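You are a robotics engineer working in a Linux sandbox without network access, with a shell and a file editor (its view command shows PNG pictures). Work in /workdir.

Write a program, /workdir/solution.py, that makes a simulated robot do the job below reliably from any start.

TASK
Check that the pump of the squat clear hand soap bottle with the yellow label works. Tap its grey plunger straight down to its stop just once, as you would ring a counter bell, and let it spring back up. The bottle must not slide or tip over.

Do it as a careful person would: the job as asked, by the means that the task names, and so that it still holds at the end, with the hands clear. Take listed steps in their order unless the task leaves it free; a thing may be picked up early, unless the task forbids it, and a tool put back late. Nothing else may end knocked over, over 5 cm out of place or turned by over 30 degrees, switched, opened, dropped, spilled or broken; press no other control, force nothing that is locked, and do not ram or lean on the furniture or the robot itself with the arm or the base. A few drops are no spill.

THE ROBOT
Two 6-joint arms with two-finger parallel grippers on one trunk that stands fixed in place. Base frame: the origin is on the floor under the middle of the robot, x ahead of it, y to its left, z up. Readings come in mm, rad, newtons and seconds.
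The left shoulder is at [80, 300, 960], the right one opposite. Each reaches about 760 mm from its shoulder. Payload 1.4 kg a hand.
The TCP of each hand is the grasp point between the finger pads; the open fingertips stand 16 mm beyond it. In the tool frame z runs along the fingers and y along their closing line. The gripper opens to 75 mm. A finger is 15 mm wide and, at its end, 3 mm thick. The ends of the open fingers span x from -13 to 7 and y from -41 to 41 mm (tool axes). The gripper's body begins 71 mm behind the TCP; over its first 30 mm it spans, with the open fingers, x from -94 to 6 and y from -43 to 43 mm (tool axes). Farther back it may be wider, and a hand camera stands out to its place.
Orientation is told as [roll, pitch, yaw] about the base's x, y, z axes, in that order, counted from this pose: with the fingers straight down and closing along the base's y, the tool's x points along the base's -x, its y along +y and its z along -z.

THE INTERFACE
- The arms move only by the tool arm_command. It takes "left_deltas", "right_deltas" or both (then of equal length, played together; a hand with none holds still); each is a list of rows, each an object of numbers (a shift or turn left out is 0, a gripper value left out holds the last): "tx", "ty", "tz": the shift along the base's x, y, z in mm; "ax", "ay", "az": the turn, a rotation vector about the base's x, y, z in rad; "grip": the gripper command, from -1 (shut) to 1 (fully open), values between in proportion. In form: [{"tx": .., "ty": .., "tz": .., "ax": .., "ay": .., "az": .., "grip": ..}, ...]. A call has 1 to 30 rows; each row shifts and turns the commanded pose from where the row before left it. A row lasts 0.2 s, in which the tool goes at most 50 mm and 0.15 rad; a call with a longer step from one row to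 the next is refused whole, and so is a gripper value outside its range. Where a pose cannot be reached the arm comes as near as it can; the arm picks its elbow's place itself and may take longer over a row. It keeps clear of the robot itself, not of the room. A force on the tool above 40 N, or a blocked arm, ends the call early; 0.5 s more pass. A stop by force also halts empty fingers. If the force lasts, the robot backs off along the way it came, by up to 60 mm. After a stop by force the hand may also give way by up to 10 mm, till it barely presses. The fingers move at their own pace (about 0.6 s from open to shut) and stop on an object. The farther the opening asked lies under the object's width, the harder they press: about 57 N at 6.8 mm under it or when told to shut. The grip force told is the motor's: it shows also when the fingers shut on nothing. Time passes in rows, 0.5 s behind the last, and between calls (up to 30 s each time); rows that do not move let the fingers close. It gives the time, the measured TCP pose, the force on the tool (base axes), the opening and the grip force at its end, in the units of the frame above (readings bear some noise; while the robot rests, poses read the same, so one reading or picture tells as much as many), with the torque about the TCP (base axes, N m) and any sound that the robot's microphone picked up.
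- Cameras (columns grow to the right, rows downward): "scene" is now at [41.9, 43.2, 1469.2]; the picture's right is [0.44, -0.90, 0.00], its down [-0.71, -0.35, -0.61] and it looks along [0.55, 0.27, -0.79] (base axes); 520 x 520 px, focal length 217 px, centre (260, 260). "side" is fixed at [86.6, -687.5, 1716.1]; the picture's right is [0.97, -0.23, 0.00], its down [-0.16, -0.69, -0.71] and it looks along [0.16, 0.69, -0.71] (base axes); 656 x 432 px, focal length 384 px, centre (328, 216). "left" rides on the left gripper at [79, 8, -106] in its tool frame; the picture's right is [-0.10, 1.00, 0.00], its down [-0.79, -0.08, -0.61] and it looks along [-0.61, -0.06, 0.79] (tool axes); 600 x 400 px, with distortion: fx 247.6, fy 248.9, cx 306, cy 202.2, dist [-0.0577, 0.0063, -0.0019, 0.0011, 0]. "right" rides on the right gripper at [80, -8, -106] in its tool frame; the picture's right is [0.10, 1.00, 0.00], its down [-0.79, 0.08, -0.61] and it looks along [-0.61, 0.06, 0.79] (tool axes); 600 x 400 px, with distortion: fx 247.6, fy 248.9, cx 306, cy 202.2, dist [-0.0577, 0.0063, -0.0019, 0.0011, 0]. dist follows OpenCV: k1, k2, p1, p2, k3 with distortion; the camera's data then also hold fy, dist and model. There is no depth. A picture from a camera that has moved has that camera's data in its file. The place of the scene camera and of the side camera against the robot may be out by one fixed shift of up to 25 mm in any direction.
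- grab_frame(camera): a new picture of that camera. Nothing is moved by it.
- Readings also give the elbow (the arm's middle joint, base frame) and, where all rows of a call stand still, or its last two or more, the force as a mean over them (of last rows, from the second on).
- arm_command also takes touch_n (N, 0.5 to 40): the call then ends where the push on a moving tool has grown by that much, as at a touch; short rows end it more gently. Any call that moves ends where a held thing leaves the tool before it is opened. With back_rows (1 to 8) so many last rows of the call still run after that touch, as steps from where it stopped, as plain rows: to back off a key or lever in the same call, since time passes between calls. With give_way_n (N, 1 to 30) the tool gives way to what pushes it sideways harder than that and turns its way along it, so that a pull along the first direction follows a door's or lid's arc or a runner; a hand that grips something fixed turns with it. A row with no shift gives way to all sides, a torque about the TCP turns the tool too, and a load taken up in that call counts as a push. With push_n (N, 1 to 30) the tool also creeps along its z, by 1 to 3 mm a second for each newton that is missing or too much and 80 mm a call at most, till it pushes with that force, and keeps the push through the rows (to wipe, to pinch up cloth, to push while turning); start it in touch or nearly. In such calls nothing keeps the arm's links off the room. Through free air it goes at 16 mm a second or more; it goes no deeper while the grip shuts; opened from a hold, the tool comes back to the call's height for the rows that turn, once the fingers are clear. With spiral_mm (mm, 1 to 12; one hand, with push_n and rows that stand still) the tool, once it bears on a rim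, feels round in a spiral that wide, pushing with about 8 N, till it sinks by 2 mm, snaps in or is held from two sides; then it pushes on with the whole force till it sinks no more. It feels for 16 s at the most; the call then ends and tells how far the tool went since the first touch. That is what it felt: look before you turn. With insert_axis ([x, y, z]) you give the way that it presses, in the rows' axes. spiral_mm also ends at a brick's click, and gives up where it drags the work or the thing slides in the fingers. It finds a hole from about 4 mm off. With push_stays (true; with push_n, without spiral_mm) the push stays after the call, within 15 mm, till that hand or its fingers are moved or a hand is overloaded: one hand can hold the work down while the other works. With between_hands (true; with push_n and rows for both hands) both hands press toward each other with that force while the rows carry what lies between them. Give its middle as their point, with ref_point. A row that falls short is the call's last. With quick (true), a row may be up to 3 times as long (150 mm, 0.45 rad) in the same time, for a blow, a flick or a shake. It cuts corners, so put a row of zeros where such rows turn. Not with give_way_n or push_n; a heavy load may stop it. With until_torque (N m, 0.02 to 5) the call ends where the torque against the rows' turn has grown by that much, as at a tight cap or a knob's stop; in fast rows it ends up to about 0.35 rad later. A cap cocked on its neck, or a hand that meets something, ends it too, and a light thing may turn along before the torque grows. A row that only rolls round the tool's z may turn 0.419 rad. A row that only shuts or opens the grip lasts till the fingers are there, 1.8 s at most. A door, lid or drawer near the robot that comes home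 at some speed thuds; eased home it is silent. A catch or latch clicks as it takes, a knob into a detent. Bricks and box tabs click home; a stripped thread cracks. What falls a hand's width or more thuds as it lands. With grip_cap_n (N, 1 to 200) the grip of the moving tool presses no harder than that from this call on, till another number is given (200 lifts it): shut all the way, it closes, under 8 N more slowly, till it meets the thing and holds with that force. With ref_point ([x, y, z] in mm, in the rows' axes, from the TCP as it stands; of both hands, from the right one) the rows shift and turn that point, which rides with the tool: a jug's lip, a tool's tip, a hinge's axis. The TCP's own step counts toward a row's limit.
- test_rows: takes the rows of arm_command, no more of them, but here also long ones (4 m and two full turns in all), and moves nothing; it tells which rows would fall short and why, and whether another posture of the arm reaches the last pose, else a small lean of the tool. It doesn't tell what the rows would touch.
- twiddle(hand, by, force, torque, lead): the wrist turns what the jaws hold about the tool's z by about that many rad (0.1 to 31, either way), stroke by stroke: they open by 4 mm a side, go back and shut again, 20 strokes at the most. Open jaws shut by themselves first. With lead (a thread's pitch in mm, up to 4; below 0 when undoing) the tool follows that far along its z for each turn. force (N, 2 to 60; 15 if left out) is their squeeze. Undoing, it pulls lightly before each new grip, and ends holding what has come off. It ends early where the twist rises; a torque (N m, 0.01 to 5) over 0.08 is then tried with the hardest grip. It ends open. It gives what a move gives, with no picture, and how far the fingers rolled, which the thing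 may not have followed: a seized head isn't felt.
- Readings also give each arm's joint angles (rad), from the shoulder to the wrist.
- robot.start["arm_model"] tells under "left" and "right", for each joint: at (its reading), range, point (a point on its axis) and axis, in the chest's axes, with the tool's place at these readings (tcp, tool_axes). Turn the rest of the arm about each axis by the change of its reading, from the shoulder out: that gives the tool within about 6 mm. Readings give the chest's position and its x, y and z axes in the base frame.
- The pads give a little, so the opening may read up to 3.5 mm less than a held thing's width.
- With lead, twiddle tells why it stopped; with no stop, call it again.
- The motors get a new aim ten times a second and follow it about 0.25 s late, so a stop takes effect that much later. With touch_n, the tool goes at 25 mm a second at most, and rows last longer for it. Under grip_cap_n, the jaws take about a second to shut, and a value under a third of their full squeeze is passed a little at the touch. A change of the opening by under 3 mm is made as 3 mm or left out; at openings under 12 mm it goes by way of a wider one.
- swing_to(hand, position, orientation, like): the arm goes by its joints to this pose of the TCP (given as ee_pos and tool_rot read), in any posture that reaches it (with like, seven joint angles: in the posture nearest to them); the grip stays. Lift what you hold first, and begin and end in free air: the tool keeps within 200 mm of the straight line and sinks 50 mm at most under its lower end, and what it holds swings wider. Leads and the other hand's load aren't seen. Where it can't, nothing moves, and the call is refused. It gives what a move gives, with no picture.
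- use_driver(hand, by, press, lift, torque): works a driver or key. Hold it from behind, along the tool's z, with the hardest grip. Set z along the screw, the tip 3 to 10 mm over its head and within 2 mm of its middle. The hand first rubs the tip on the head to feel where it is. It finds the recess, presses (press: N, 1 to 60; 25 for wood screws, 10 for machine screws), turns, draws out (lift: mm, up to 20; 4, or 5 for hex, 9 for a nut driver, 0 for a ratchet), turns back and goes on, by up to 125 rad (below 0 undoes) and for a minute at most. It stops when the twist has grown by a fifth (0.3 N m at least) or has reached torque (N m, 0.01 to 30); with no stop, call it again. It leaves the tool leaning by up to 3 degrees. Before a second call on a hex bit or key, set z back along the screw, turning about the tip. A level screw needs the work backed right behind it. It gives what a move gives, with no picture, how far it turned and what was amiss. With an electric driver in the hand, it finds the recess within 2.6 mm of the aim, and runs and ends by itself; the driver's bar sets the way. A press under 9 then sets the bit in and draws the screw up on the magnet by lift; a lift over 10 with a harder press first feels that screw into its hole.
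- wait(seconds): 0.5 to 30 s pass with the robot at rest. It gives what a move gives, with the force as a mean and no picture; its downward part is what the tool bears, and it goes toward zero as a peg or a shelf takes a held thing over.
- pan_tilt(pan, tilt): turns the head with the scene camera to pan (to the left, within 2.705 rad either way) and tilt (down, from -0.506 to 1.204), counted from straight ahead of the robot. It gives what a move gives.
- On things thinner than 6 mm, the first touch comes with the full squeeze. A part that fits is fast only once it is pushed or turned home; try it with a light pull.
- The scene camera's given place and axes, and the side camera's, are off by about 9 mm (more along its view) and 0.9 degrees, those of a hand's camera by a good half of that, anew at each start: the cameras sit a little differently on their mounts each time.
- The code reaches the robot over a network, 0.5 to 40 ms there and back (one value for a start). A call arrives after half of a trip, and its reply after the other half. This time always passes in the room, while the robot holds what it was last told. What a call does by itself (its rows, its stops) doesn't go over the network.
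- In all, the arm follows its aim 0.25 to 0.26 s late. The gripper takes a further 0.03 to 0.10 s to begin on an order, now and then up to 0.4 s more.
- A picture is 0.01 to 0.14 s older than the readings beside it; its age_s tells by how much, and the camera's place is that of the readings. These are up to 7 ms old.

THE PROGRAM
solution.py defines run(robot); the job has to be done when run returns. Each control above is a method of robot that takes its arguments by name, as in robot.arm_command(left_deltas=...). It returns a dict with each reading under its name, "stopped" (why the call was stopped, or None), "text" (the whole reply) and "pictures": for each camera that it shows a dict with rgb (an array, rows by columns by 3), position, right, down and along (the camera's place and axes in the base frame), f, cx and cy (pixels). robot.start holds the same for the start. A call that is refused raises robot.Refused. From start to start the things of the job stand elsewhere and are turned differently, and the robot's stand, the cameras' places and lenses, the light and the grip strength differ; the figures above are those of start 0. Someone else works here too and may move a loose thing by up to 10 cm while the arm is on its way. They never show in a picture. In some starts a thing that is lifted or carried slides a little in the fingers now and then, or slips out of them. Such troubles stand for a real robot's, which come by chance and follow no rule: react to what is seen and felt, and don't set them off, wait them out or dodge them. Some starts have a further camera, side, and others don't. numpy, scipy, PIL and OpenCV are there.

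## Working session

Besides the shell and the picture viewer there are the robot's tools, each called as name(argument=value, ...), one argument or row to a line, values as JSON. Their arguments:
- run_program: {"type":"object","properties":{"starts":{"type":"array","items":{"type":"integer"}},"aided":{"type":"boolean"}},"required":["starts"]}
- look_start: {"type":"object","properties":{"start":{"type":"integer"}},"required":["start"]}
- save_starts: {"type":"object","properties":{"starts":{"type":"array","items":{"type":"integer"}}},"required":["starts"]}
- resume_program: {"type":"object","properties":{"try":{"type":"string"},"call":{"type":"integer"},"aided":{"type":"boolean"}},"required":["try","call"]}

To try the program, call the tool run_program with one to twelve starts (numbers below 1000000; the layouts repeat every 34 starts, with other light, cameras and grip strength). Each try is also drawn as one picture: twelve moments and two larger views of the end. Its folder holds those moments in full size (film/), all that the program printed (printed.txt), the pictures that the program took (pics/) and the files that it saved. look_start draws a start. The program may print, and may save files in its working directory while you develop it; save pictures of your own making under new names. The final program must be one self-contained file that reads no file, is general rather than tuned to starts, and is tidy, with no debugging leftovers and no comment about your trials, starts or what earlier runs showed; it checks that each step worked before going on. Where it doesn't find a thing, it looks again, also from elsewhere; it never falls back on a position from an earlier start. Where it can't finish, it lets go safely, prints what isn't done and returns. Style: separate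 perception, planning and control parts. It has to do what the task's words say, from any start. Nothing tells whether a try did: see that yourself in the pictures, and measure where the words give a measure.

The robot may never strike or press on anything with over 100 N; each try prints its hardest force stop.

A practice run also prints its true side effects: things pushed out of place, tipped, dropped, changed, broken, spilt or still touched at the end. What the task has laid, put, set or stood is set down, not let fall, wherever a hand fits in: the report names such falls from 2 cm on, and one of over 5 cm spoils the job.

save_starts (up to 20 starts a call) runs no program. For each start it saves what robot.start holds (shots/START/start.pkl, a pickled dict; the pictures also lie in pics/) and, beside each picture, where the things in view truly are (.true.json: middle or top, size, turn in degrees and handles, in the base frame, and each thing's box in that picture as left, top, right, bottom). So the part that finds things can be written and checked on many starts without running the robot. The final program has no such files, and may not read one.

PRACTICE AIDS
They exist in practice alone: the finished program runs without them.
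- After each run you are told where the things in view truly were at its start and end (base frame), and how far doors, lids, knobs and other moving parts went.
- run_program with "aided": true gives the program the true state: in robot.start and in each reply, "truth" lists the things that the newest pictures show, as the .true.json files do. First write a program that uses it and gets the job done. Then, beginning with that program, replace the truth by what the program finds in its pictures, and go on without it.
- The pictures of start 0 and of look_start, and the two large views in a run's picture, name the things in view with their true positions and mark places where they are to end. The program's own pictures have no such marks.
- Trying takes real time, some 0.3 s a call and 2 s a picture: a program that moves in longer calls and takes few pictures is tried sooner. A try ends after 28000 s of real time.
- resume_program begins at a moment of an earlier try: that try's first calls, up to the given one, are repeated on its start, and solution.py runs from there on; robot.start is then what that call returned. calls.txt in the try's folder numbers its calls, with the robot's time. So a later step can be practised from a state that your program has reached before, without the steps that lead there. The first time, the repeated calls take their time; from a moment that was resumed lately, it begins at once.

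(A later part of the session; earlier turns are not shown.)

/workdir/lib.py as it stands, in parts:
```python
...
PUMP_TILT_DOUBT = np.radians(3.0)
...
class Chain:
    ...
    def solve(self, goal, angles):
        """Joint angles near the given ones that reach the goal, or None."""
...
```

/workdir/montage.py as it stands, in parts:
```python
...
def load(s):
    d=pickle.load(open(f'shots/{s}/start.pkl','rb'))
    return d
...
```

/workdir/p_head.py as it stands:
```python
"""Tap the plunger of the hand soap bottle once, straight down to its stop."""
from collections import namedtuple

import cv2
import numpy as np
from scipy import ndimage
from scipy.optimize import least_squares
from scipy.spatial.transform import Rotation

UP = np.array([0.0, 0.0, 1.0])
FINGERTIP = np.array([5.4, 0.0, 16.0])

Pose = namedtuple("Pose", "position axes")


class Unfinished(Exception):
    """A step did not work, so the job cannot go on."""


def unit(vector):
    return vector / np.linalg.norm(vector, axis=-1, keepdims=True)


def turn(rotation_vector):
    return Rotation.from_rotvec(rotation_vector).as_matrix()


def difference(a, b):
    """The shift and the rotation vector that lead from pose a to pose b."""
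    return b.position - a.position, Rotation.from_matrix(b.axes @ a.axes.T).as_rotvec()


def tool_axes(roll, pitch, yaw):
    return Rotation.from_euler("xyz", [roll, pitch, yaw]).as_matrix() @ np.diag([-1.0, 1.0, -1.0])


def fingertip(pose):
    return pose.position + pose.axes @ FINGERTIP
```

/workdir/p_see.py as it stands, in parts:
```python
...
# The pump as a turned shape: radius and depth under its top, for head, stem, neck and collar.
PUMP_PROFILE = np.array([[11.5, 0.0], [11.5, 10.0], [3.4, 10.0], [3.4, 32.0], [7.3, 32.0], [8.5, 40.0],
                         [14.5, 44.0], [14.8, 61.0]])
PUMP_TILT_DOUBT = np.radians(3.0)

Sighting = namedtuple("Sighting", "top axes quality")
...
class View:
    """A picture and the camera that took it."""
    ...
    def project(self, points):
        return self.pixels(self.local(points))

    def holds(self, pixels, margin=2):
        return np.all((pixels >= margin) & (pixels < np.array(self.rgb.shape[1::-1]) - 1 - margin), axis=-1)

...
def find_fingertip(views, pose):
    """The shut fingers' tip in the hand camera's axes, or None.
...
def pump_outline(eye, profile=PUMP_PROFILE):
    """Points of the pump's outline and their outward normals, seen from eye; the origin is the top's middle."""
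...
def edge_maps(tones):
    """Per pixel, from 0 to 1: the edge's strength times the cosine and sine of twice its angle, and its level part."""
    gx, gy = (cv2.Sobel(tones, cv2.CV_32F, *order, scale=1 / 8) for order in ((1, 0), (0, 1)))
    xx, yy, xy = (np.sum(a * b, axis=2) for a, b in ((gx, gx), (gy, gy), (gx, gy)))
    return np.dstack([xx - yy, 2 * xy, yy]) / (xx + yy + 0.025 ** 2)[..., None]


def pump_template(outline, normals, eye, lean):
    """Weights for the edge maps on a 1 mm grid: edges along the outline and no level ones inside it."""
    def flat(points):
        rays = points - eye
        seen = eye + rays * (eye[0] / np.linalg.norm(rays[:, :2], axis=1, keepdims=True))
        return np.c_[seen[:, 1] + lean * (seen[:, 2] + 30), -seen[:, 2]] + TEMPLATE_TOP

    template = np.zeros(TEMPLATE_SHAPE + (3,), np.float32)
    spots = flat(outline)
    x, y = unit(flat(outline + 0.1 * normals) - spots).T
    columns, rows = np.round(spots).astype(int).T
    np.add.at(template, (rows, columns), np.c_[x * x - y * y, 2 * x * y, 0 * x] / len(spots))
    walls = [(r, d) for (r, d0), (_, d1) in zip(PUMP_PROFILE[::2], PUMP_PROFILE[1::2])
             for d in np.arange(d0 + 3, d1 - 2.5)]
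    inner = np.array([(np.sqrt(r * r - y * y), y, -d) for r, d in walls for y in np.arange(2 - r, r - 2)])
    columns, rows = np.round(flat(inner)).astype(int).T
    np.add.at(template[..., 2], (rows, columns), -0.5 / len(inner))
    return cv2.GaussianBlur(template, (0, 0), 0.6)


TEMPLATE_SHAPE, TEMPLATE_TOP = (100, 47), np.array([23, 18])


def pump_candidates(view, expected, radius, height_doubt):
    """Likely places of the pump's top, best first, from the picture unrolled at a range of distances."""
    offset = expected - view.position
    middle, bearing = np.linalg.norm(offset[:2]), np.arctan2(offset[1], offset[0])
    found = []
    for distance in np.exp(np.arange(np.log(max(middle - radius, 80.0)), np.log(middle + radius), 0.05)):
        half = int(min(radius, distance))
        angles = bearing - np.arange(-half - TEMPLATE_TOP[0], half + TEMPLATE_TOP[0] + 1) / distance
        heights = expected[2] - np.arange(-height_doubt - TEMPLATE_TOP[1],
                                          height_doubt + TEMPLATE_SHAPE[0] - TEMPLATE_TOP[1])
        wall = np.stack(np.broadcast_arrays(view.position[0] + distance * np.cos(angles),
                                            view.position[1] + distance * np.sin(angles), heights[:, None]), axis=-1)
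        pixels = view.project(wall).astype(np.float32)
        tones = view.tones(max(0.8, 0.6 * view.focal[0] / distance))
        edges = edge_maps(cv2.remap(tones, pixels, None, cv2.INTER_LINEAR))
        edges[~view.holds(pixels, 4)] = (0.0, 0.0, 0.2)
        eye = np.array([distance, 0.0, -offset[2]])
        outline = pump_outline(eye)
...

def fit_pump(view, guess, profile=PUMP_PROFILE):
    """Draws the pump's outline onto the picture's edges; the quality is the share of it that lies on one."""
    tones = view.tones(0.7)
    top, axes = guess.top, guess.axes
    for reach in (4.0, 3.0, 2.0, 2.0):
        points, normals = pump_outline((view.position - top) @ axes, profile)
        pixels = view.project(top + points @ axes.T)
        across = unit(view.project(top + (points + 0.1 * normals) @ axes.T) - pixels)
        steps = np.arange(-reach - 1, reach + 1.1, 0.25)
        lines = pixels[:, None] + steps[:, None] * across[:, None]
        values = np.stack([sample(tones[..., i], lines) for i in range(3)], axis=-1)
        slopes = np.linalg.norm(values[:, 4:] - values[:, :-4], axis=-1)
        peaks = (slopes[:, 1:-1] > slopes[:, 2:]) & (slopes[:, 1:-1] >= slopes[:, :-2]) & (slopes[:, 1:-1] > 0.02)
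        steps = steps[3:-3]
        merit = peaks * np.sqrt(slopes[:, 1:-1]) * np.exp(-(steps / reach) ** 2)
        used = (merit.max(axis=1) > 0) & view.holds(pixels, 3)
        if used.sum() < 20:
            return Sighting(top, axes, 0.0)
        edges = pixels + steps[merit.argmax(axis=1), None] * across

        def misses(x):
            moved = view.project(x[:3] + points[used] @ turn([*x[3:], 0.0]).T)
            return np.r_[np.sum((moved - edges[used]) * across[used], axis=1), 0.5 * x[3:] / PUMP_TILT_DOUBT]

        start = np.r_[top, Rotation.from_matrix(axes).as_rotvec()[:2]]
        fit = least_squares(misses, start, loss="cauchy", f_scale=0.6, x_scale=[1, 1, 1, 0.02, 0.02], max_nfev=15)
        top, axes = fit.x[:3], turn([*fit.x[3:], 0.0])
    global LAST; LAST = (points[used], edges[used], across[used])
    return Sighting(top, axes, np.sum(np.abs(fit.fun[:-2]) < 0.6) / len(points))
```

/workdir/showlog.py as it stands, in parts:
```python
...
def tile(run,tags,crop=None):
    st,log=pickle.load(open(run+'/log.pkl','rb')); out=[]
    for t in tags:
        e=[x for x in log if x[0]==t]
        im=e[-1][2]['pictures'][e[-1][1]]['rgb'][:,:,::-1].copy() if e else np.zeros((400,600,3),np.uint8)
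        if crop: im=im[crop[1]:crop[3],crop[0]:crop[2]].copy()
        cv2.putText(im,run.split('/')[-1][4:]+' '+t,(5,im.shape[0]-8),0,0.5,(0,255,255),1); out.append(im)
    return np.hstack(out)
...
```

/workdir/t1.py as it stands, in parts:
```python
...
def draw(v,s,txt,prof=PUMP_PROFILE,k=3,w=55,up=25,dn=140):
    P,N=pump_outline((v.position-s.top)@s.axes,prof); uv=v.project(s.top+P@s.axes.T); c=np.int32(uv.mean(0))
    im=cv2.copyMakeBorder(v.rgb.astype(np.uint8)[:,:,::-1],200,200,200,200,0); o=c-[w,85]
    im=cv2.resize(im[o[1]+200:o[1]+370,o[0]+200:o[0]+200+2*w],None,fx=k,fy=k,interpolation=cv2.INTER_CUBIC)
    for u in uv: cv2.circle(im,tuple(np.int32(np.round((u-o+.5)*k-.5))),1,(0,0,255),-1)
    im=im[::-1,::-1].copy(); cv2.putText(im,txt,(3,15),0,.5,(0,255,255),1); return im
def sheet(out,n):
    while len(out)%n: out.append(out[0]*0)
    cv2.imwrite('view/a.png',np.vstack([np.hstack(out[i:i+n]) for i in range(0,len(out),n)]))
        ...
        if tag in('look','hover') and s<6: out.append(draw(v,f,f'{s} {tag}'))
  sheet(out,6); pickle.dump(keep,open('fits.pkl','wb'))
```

View /workdir/view/a.png

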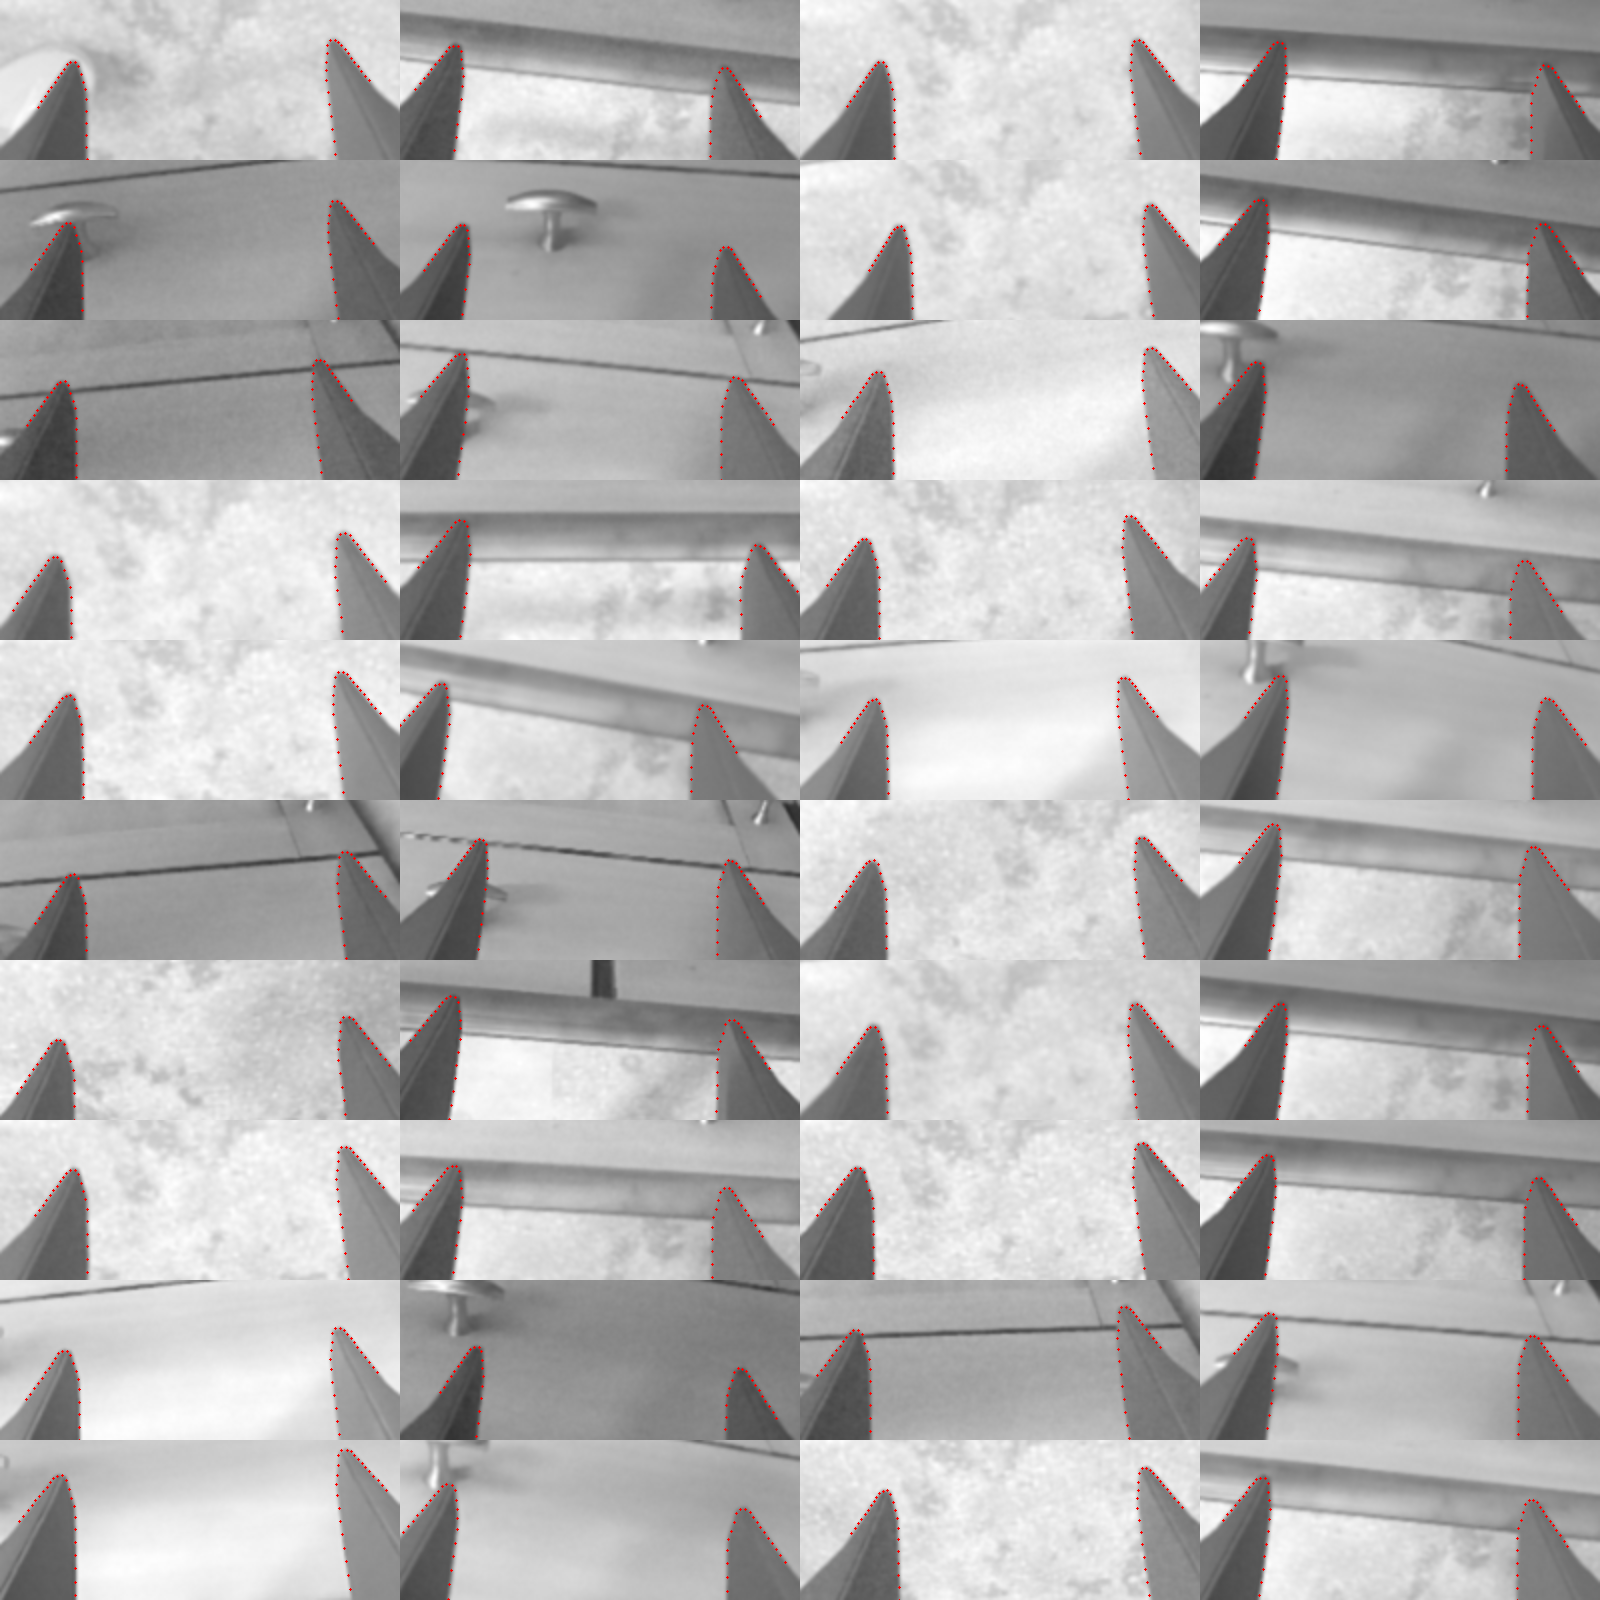

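```bash
cd /workdir; python3 - <<'E'
s=open('p_see.py').read()
a=s.index('def pump_template'); b=s.index('def fit_pump')
s=s[:a]+'''def pump_template(outline, normals, eye, lean):
    """Weights for the edge maps on a 1 mm grid, and the top's place in them.

    They ask for edges along the outline and for no level edges on the pump's smooth walls.
    """
    def flat(points):
        rays = points - eye
        seen = eye + rays * (eye[0] / np.linalg.norm(rays[:, :2], axis=1, keepdims=True))
        return np.c_[seen[:, 1] + lean * seen[:, 2], -seen[:, 2]]

    walls = [(r, d) for (r, d0), (_, d1) in zip(PUMP_PROFILE[::2], PUMP_PROFILE[1::2])
             for d in np.arange(d0 + 3, d1 - 2.5)]
    inner = flat(np.array([(np.sqrt(r * r - y * y), y, -d) for r, d in walls for y in np.arange(2 - r, r - 2)]))
    rim = flat(outline)
    x, y = unit(flat(outline + 0.1 * normals) - rim).T
    weights = np.r_[np.c_[x * x - y * y, 2 * x * y, 0 * x] / len(rim), np.tile([0, 0, -0.5 / len(inner)], (len(inner), 1))]
    spots = np.round(np.r_[rim, inner]).astype(int)
    top = 2 - spots.min(axis=0)
    template = np.zeros((*(spots.max(axis=0) + top + 3)[::-1], 3), np.float32)
    np.add.at(template, tuple((spots + top).T[::-1]), weights)
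    return cv2.GaussianBlur(template, (0, 0), 0.6), top


def pump_candidates(view, expected, radius, height_doubt):
    """Likely places of the pump's top, best first, from the picture unrolled at a range of distances."""
    offset = expected - view.position
    middle, bearing = np.linalg.norm(offset[:2]), np.arctan2(offset[1], offset[0])
    found = []
    for distance in np.exp(np.arange(np.log(max(middle - radius, 80.0)), np.log(max(middle, 80.0) + radius), 0.05)):
        eye = np.array([distance, 0.0, -offset[2]])
        outline = pump_outline(eye)
        half = int(min(radius, distance)) + 25
        angles = bearing - np.arange(-half, half + 1) / distance
        heights = expected[2] + np.arange(height_doubt + 15, -height_doubt - 90, -1.0)
        wall = np.stack(np.broadcast_arrays(view.position[0] + distance * np.cos(angles),
                                            view.position[1] + distance * np.sin(angles), heights[:, None]), axis=-1)
        pixels = view.project(wall).astype(np.float32)
        tones = view.tones(max(0.8, 0.6 * view.focal[0] / distance))
        edges = edge_maps(cv2.remap(tones, pixels, None, cv2.INTER_LINEAR))
        edges[~view.holds(pixels, 4)] = (0.0, 0.0, 0.2)
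        for lean in np.radians([-7.0, -3.5, 0.0, 3.5, 7.0]):
            template, (left, above) = pump_template(*outline, eye, lean)
            _, score, _, (column, row) = cv2.minMaxLoc(cv2.matchTemplate(edges, template, cv2.TM_CCORR))
            top = wall[row + above, column + left]
            found.append(Sighting(top, turn(lean * unit((top - view.position) * [1, 1, 0])), score))
    return sorted(found, key=lambda sighting: -sighting.quality)


'''+s[b:]
open('p_see.py','w').write(s)
E
cat p_head.py p_see.py p_plan.py p_ctrl.py > lib.py; python3 t1.py
```

```text
0 look 0.52 0.20 q 0.49 [26.4 -7.9 -8. ] [18.1 -5.2 -4.5] [-0.  -3.6  0. ] 1.7 0.1
1 look 0.41 0.24 q 0.53 [ 19.7 -18.4   9. ] [  9.4 -13.   11.1] [-3.4 -8.3  0. ] 1.8 0.1
1 clear 0.28 0.11 q 0.32 [ 6.4  3.9 11. ] [ 6.7  4.3 10.6] [-6.4  4.4  0. ] 0.5 0.1
1 hover 0.23 0.22 q 0.43 [34.1 13.4 15. ] [30.3 11.7 13.6] [-2.1 -1.5  0. ] 0.5 0.1
1 after 0.17 0.17 q 0.46 [12.7  7.  15. ] [ 7.1  5.4 12.9] [-5.7  0.4  0. ] 0.5 0.1
2 look 0.38 0.23 q 0.47 [17.   0.9 -5. ] [13.9 -1.3 -3.9] [ 3.4 -3.6  0. ] 1.7 0.1
2 clear 0.25 0.16 q 0.44 [ 6.2 -4.9  3. ] [ 1.9 -3.5  2.4] [-1.4  6.3  0. ] 0.5 0.1
2 hover 0.38 0.33 q 0.50 [13.2 -6.6  7. ] [10.4 -6.2  5.6] [0.4 7.5 0. ] 0.6 0.2
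2 after 0.35 0.26 q 0.48 [14.  -6.7  8. ] [13.5 -7.9  7.9] [-0.5  6.4  0. ] 0.4 0.0
3 look 0.43 0.22 q 0.52 [ 22.8 -15.1   5. ] [14.9 -9.7  7.3] [-5.1 -5.2  0. ] 1.9 0.1
3 clear 0.21 0.11 q 0.39 [13.   8.9 13. ] [ 5.3  6.4 11.4] [-8.3  6.2  0. ] 0.5 0.1
3 hover 0.28 0.16 q 0.44 [17.5 14.4 16. ] [15.2 14.2 15.6] [-8.8 -0.1  0. ] 0.6 0.1
3 after 0.29 0.19 q 0.38 [18.9 17.1 18. ] [14.2 13.6 16.6] [-4.9 -2.6  0. ] 0.5 0.1
4 look 0.48 0.23 q 0.53 [ 16.8 -19.6   8. ] [  8.5 -15.    9.1] [-3.8 -8.5  0. ] 2.0 0.1
4 clear 0.24 0.15 q 0.38 [ 8.2 -1.6 12. ] [ 6.3 -1.5 11.6] [-6.   6.6  0. ] 0.5 0.1
4 hover 0.31 0.20 q 0.57 [ 1.8 -2.6 10. ] [ 0.6 -3.1  9.5] [-3.2 -0.7  0. ] 0.7 0.1
4 after 0.19 0.17 q 0.54 [ 8.4  1.  13. ] [ 8.2 -0.  12.7] [-3.1  1.7  0. ] 0.4 0.1
5 look 0.38 0.23 q 0.52 [25.   5.9  6. ] [14.3  0.   8.6] [ 3.8 -5.4  0. ] 1.9 0.1
5 clear 0.28 0.16 q 0.37 [-0.  -2.3 12. ] [-0.1 -1.8 11.4] [4.7 3.4 0. ] 0.5 0.1
5 hover 0.34 0.26 q 0.44 [-1.5 -3.8 12. ] [-2.3 -5.  11.2] [ 5.3 -1.   0. ] 0.6 0.1
5 after 0.27 0.21 q 0.40 [ 4.  -7.1 17. ] [ 2.5 -6.  15.7] [ 6.3 -0.8  0. ] 0.6 0.0
6 look 0.31 0.23 q 0.49 [ 5.2 -5.  -2. ] [ 3.2 -2.5 -0.7] [-5.8  0.9  0. ] 1.8 0.1
6 clear 0.20 0.19 q 0.46 [23.8 -8.2 33. ] [25.1 -9.3 33.2] [-1.6  0.7  0. ] 0.6 0.0
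6 hover 0.36 0.21 q 0.36 [ 0.9 -0.7  4. ] [ 1.8 -2.3  3.5] [-4.2  0.2  0. ] 0.6 0.1
6 after 0.28 0.18 q 0.44 [ 3.9 -4.1  2. ] [ 3.  -4.2  1.4] [-2.7  5.5  0. ] 0.6 0.0
7 look 0.40 0.22 q 0.51 [ 19.6 -21.4  18. ] [ 11.7 -17.7  19.2] [-1.7 -5.8  0. ] 1.9 0.1
7 clear 0.24 0.17 q 0.37 [-2.7 -4.7 14. ] [-4.6 -4.4 13.6] [-4.7  5.6  0. ] 0.5 0.1
7 hover 0.29 0.22 q 0.45 [ 2. -0. 20.] [ 0.7 -1.8 19.1] [-3.1 -1.3  0. ] 0.4 0.0
7 after 0.18 0.17 q 0.38 [ 43. -37.  43.] [ 42.4 -37.3  42.7] [3.1 2.5 0. ] 0.4 0.0
8 look 0.34 0.20 q 0.49 [ 17.9  -0.4 -17. ] [ 16.7  -1.1 -16.1] [2.8 0.5 0. ] 1.2 0.1
8 clear 0.23 0.13 q 0.37 [ 27.3 -12.   -3. ] [ 25.9 -12.5  -3.7] [5.5 3.9 0. ] 0.4 0.0
8 hover 0.42 0.18 q 0.45 [ 27.4 -12.7  -2. ] [ 27.1 -14.1  -1.8] [4.4 4.5 0. ] 0.4 0.1
8 after 0.29 0.13 q 0.41 [ 26.4 -14.4  -3. ] [ 23.9 -13.2  -3.7] [5.5 3.4 0. ] 0.4 0.0
9 look 0.35 0.20 q 0.56 [20.1 16.3 -6. ] [ 7.9 10.1 -1. ] [ 7.  -3.6  0. ] 1.2 0.1
9 clear 0.25 0.20 q 0.36 [17.2 -0.2  1. ] [16.1 -0.7  0.4] [ 8.5 -0.4  0. ] 0.4 0.1
9 hover 0.32 0.20 q 0.49 [21.6 -5.   4. ] [18.3 -3.6  2.8] [ 6.8 -0.8  0. ] 0.4 0.1
9 after 0.28 0.19 q 0.47 [15.5 -2.   2. ] [11.1  0.9  0.9] [8.4 2.5 0. ] 0.5 0.1
```

```bash
cd /workdir; cat > t2.py <<'E'
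from t1 import *
K=pickle.load(open('fits.pkl','rb'))
def unroll(v,f,k=8):
    e=(v.position-f.top)@f.axes; t=unit(e*[1,1,0]); side=np.cross(UP,t)
    y,z=np.meshgrid(np.arange(-22,22,1/k),np.arange(12,-75,-1/k))
    P=(y[...,None]*side+z[...,None]*UP)@f.axes.T+f.top
    im=cv2.remap(v.rgb[:,:,::-1].copy(),v.project(P).astype(np.float32),None,cv2.INTER_CUBIC); im=np.clip(im/np.percentile(im,99)*255,0,255).astype(np.uint8)
    Pp,N=pump_outline(e); r=Pp-e; S=e-r*((e@t)/(r@t))[:,None]
    for p in S: cv2.circle(im,(int(round((p@side+22)*k)),int(round((12-p[2])*k))),1,(0,0,255),-1)
    for d in range(0,75,10): cv2.putText(im,str(d),(0,(12+d)*k+4),0,.4,(0,255,255),1); cv2.line(im,(18,(12+d)*k),(30,(12+d)*k),(0,255,255))
    return im
sheet([unroll(*K[i]) for i in map(int,sys.argv[1:])],4)
E
python3 t2.py 0 5 7 31
```

```text
(no output)
```

View /workdir/view/a.png

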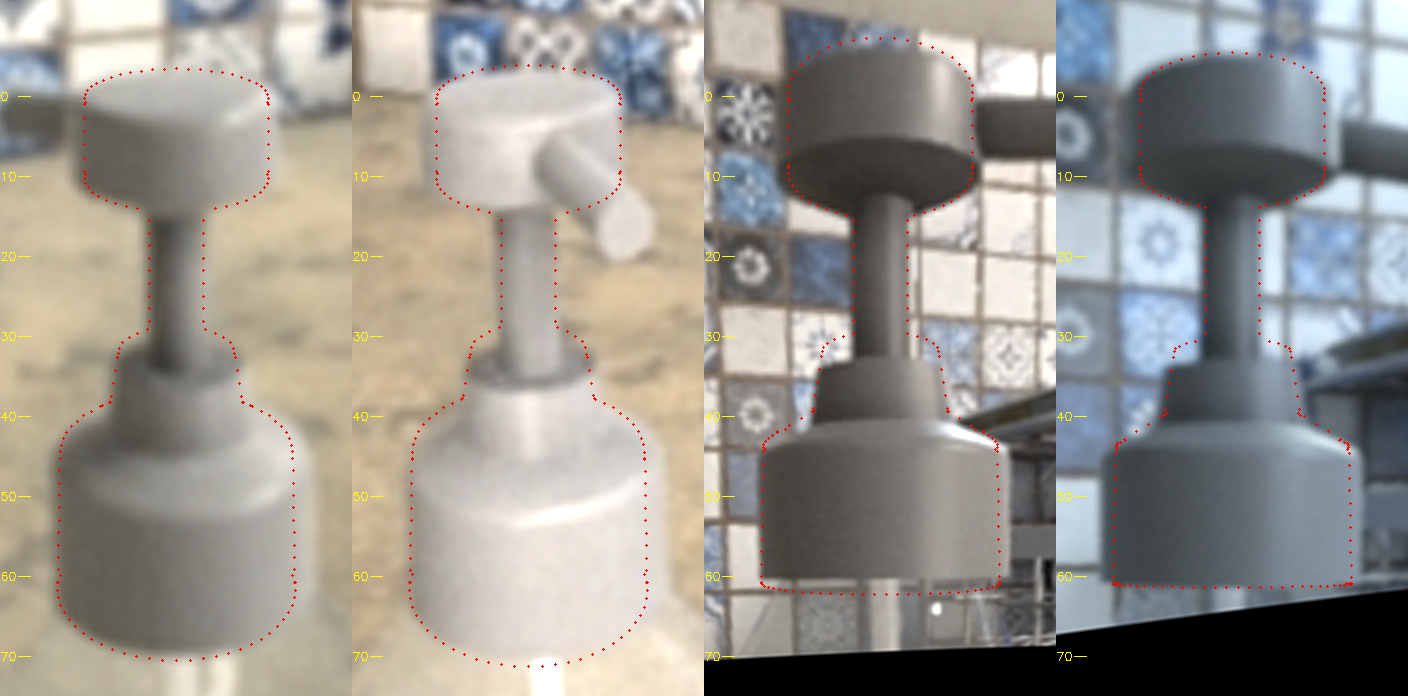

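```bash
cd /workdir; cat > t3.py <<'E'
from t1 import *
K=pickle.load(open('fits.pkl','rb'))
def prof(x): 
    rh,rh2,h1,rs,h2,rn,rn2,h3,rc,h4,rc2=x
    return np.array([[rh,0],[rh2,h1],[rs,h1],[rs,h2],[rn,h2],[rn2,h3],[rc,h4],[rc2,60.]])
x=np.array([12.3,12.3,10,3.5,33,7.3,8.7,40,15.3,44,15.3])
def weights(P,pr):
    q=np.c_[np.linalg.norm(P[:,:2],axis=1),-P[:,2]]; W=np.zeros((len(P),len(pr)))
    a,b=pr[:-1],pr[1:]; t=np.clip(((q[:,None]-a)*(b-a)).sum(2)/((b-a)**2).sum(1),0,1); d=np.linalg.norm(a+t[...,None]*(b-a)-q[:,None],axis=2); k=d.argmin(1); i=np.arange(len(P))
    W[i,k]=1-t[i,k]; W[i,k+1]=t[i,k]; return W,unit(P[:,:2])
F=[f for v,f in K]
for it in range(7):
    pr=prof(x); obs=[]
    for i,(v,_) in enumerate(K):
        F[i]=fit_pump(v,F[i],pr); P,E,A=lib.LAST
        if F[i].quality>(0.4 if it<2 else 0.55): obs.append((i,*weights(P,pr),E,A))
    def one(x,p,o):
        i,W,rad,E,A=o; rd=W@prof(x); P=np.c_[rad*rd[:,:1],-rd[:,1]]
        return np.r_[((K[i][0].project(p[:3]+P@turn([*p[3:],0]).T)-E)*A).sum(1),0.1*p[3:]/PUMP_TILT_DOUBT]
    ps=[np.r_[F[o[0]].top,Rotation.from_matrix(F[o[0]].axes).as_rotvec()[:2]] for o in obs]
    for gn in range(4):
        H=np.zeros((11,11)); g=np.zeros(11); blk=[]
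        for p,o in zip(ps,obs):
            r=one(x,p,o); w=1/(1+(r/0.6)**2)
            Jx=np.array([(one(x+1e-3*e,p,o)-r)/1e-3 for e in np.eye(11)]).T; Jp=np.array([(one(x,p+1e-4*e,o)-r)/1e-4 for e in np.eye(5)]).T
            A=np.linalg.inv(Jp.T@(w[:,None]*Jp)); B=Jp.T@(w[:,None]*Jx); gp=Jp.T@(w*r)
            H+=Jx.T@(w[:,None]*Jx)-B.T@A@B; g+=Jx.T@(w*r)-B.T@A@gp; blk.append((A,B,gp))
        dx=-np.linalg.solve(H+0.1*np.eye(11),g); x=x+dx; ps=[p-A@(gp+B@dx) for p,(A,B,gp) in zip(ps,blk)]
    for p,o in zip(ps,obs): F[o[0]]=Sighting(p[:3],turn([*p[3:],0]),0)
    print(len(obs),np.round(x,2).tolist())
F=[fit_pump(v,f,prof(x)) for (v,_),f in zip(K,F)]
print(np.array([f.quality for f in F]).round(2).tolist()); print(prof(x).round(2).tolist())
E
python3 t3.py
```

```text
31 [12.36, 12.57, 9.7, 3.67, 33.38, 7.9, 9.15, 40.29, 15.69, 44.18, 15.63]
34 [12.54, 12.67, 9.43, 3.76, 33.48, 8.16, 9.49, 40.52, 15.98, 44.25, 15.87]
26 [12.64, 12.79, 9.39, 3.79, 33.6, 8.34, 9.54, 40.54, 16.08, 44.4, 16.1]
28 [12.72, 12.79, 9.4, 3.8, 33.56, 8.34, 9.57, 40.55, 16.12, 44.42, 16.14]
29 [12.74, 12.79, 9.4, 3.8, 33.58, 8.37, 9.55, 40.55, 16.13, 44.44, 16.15]
27 [12.76, 12.81, 9.4, 3.78, 33.56, 8.35, 9.55, 40.51, 16.14, 44.48, 16.16]
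29 [12.74, 12.8, 9.45, 3.79, 33.54, 8.35, 9.54, 40.47, 16.15, 44.48, 16.17]
[0.8, 0.77, 0.59, 0.43, 0.56, 0.86, 0.6, 0.71, 0.64, 0.71, 0.35, 0.76, 0.67, 0.78, 0.43, 0.56, 0.75, 0.81, 0.64, 0.65, 0.76, 0.69, 0.46, 0.58, 0.38, 0.79, 0.4, 0.74, 0.4, 0.81, 0.55, 0.65, 0.54, 0.77, 0.56, 0.71, 0.57]
[[12.74, 0.0], [12.8, 9.45], [3.79, 9.45], [3.79, 33.54], [8.35, 33.54], [9.54, 40.47], [16.15, 44.48], [16.17, 60.0]]
```

```bash
cd /workdir; python3 - <<'E'
s=open('p_see.py').read()
a=s.index('PUMP_PROFILE = '); b=s.index('PUMP_TILT_DOUBT =')
s=s[:a]+'''PUMP_PROFILE = np.array([[12.8, 0.0], [12.8, 9.4], [3.8, 9.4], [3.8, 33.5], [8.35, 33.5], [9.55, 40.5],
                         [16.15, 44.5], [16.15, 60.0]])
'''+s[b:]
open('p_see.py','w').write(s)
E
cat p_head.py p_see.py p_plan.py p_ctrl.py > lib.py
cat > t4.py <<'E'
from t1 import *
def sunk(d):
    p=PUMP_PROFILE.copy(); p[3:,1]-=d; return p
def pose(rd,h): return Pose(np.array(rd[h+'_ee_pos']),tool_axes(*rd[h+'_tool_rot']))
out=[]; keep=[]
for s in range(1,10):
    st,log=pickle.load(open(f'runs/007_start{s}/log.pkl','rb')); top=np.array([t for t in st['truth'] if 'pump' in t['name']][0]['handles'][0])
    L={t:(View(r['pictures'][h]),pose(rd,h),r) for t,h,r,rd in log}; h=log[0][1]
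    tip=find_fingertip([View(st['pictures'][h]),L['travel'][0],L['open'][0]],L['open'][1]); tip0=find_fingertip([View(st['pictures'][h])],pose(st,h))
    print(s,h,tip,tip0-tip)
    for tag in('look','clear','hover','after','bottom'):
        v,p,r=L[tag]; t=v.position+v.axes@tip; fw=unit(p.axes[:,2]*[1,1,0]); B=np.array([fw,np.cross(UP,fw),UP])
        if tag!='bottom':
            c=pump_candidates(v,top,130 if tag=='look' else 45,40); f=fit_pump(v,c[0]); far=[x for x in c if np.linalg.norm(v.project(x.top)-v.project(c[0].top))>12]
            if tag=='hover': fh=f; off=f.top-t+fingertip(p)
            print('  ',tag,'%.2f %.2f q %.2f'%(c[0].quality,far[0].quality if far else 0,f.quality),'tip-top',B@f.axes.T@(t-f.top),'readerr',B@(f.top-t+fingertip(p)-top),np.degrees(B@Rotation.from_matrix(f.axes).as_rotvec()))
            keep.append((v,f))
        else:
            best=max(((fit_pump(v,Sighting(fh.top-d*UP+dz*UP,fh.axes,0),sunk(d)),d) for d in (0,11,11.5,12,12.5,13) for dz in(-4,0,4)),key=lambda x:x[0].quality); f,d=best
            print('   bottom',d,round(f.quality,2),'tip-top',B@f.axes.T@(t-f.top),'read',B@(fingertip(p)-off))
            out.append(draw(v,f,str(s),sunk(d)))
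sheet(out,5); pickle.dump(keep,open('fits.pkl','wb'))
E
python3 t4.py
```

```text
1 left [  1.1 -15.6 148.6] [ 0.1 -0.4  0.2]
   look 0.51 0.24 q 0.78 tip-top [-70.1   8.6  49.7] readerr [15.4 -7.9  8. ] [-0.1 -4.7  0. ]
   clear 0.30 0.15 q 0.48 tip-top [-9.1  1.9 22.6] readerr [ 9.  -1.7  8.3] [-2.   5.2  0. ]
   hover 0.28 0.18 q 0.63 tip-top [-3.3 -0.  10.3] readerr [ 5.6 -0.7  8.5] [-1.8  0.7  0. ]
   after 0.26 0.15 q 0.58 tip-top [-3.5 -1.1 16.7] readerr [ 4.5 -1.4  8.3] [-2.   2.7  0. ]
   bottom 12.5 0.58 tip-top [-4.4  1.9 -3.2] read [ -4.9   0.1 -19.9]
2 right [ -1.9  -8.1 144.7] [-0.  -0.2 -0.2]
   look 0.39 0.18 q 0.87 tip-top [-73.1   4.1  69.8] readerr [ 14.9  -6.9 -12.9] [-1.3 -1.2  0. ]
   clear 0.26 0.18 q 0.59 tip-top [-18.5  -4.5  32.5] readerr [17.8 -1.2 -3.2] [-3.9  4.6  0. ]
   hover 0.45 0.31 q 0.68 tip-top [-13.9   0.7  18.6] readerr [16.  -0.8 -2. ] [-3.2  1.4  0. ]
   after 0.43 0.25 q 0.73 tip-top [-14.3   0.4  23.8] readerr [17.1 -1.2 -1.1] [-3.2  2.3  0. ]
   bottom 13 0.61 tip-top [-15.9  -2.4  -4.8] read [-13.7   0.1 -16.6]
3 left [  6.2 -14.9 153.1] [ 0.  -0.  -0.3]
   look 0.54 0.22 q 0.69 tip-top [-66.3   4.2  57.1] readerr [11.7 -5.9  2.5] [-4.  -3.6  0. ]
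   clear 0.24 0.11 q 0.49 tip-top [-10.3   3.4  28.4] readerr [11.1 -4.   5.4] [-4.4  4.9  0. ]
   hover 0.33 0.16 q 0.75 tip-top [-7.5  1.8 10.4] readerr [ 9.5 -2.2  6.2] [-4.8  1.9  0. ]
   after 0.35 0.19 q 0.67 tip-top [-6.8  0.5 13.5] readerr [11.4 -1.3  7.2] [-4.9  1.8  0. ]
   bottom 13 0.61 tip-top [-7.4  3.5 -3.5] read [ -5.9   2.5 -19.2]
4 left [ -4.3 -15.6 148.1] [ 0.1 -0.4  0.3]
   look 0.56 0.23 q 0.81 tip-top [-71.    5.8  55.2] readerr [16.5 -3.4  6.8] [-0.6 -5.5  0. ]
   clear 0.25 0.12 q 0.55 tip-top [-7.9  3.4 21.8] readerr [ 8.6 -1.4  9.5] [-3.1  4.1  0. ]
   hover 0.37 0.14 q 0.70 tip-top [-3.8 -0.7  6.9] readerr [ 5.2 -0.4  9.7] [-3.6  0.4  0. ]
   after 0.24 0.14 q 0.63 tip-top [-2.  -3.2 17.1] readerr [5.6 0.1 9.5] [-2.6  2.2  0. ]
   bottom 12.5 0.52 tip-top [-4.4  0.  -4.1] read [ -4.6  -2.2 -19.8]
5 right [ -3.5 -15.  145.6] [ 0.1 -0.  -0.2]
   look 0.46 0.22 q 0.80 tip-top [-70.5  -1.   53.1] readerr [15.1 -0.9  6.5] [ 1.1 -4.8  0. ]
   clear 0.29 0.19 q 0.64 tip-top [-2.5 -2.4 25.3] readerr [ 3.9  1.2 10.3] [3.8 3.2 0. ]
   hover 0.41 0.24 q 0.65 tip-top [-1.6  3.1  6.6] readerr [ 3.4 -1.8 10. ] [ 4.6 -0.2  0. ]
   after 0.35 0.20 q 0.76 tip-top [0.1 3.6 8.2] readerr [ 2.1 -0.9 11.9] [ 5.3 -0.3  0. ]
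   bottom 0 0.53 tip-top [ -3.8   1.4 -17. ] read [ -3.6   4.1 -19.9]
6 left [ -1.9 -10.2 132.7] [ 0.2 -0.2 -0.3]
   look 0.41 0.23 q 0.65 tip-top [-103.1   -2.5   64.9] readerr [16.2 -0.3 -5.4] [-2.7 -1.5  0. ]
   clear 0.21 0.20 q 0.37 tip-top [-29.   10.1   1.5] readerr [31.5 -7.3 33.7] [-8.   0.5  0. ]
   hover 0.42 0.19 q 0.66 tip-top [-9.7  0.1 12.5] readerr [11.3 -0.8  3.8] [-3.1  0.9  0. ]
   after 0.33 0.18 q 0.71 tip-top [-11.5   3.3  16.3] readerr [11.9 -1.5  2.3] [-2.6  0.9  0. ]
   bottom 0 0.51 tip-top [-11.3   1.   -4.5] read [-8.7 -0.1 -3.1]
7 left [ -2.3 -16.2 143.7] [-0.  -0.1  0.2]
   look 0.48 0.21 q 0.76 tip-top [-73.   10.   45.6] readerr [17.5 -9.8 19. ] [ 0.3 -4.7  0. ]
   clear 0.26 0.18 q 0.63 tip-top [ 4.6  1.8 18.4] readerr [-2.8  1.1 14.4] [-2.  1.  0.]
   hover 0.35 0.19 q 0.73 tip-top [ 4.3 -2.3  0.8] readerr [-2.5  1.9 17.4] [-2.8  0.   0. ]
   after 0.18 0.15 q 0.47 tip-top [-14.1  44.7  -0.6] readerr [ 16.  -44.2  40.4] [-3.6  0.7  0. ]
   bottom 11 0.45 tip-top [  5.1  -3.  -11.9] read [  3.9  -3.6 -23.8]
8 right [ -8.4 -14.5 145.8] [-0.  -0.2 -0.1]
   look 0.40 0.22 q 0.81 tip-top [-72.9   6.6  70.5] readerr [ 12.7  -0.9 -19.4] [4.8 0.5 0. ]
   clear 0.24 0.18 q 0.55 tip-top [-31.9  -8.7  36.2] readerr [29.9  7.5 -6.9] [1.5 6.4 0. ]
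   hover 0.47 0.14 q 0.67 tip-top [-25.3  -5.   21.6] readerr [26.6  6.2 -5.9] [2.2 3.  0. ]
   after 0.31 0.13 q 0.53 tip-top [-28.9  -2.9  30.2] readerr [28.8  5.9 -6.3] [2.  5.3 0. ]
   bottom 12.5 0.35 tip-top [-16.1 -16.  -52.1] read [-30.7 -19.7 -71. ]
9 right [  3.9 -16.3 143.4] [ 0.1 -0.2  0.2]
   look 0.41 0.18 q 0.76 tip-top [-68.2  -1.6  62.2] readerr [12.4  5.9 -0.6] [ 5.9 -3.8  0. ]
   clear 0.25 0.19 q 0.56 tip-top [-19.4  -9.1  28.3] readerr [18.5  8.9  2.4] [5.4 4.5 0. ]
   hover 0.33 0.19 q 0.72 tip-top [-14.5  -4.6  12.5] readerr [15.8  5.6  2.8] [5.8 3.  0. ]
   after 0.31 0.18 q 0.76 tip-top [-14.6  -4.   17.5] readerr [15.9  6.3  3. ] [6.  2.2 0. ]
   bottom 13 0.71 tip-top [-15.5  -7.   -3.1] read [-17.3  -5.7 -18.1]
```

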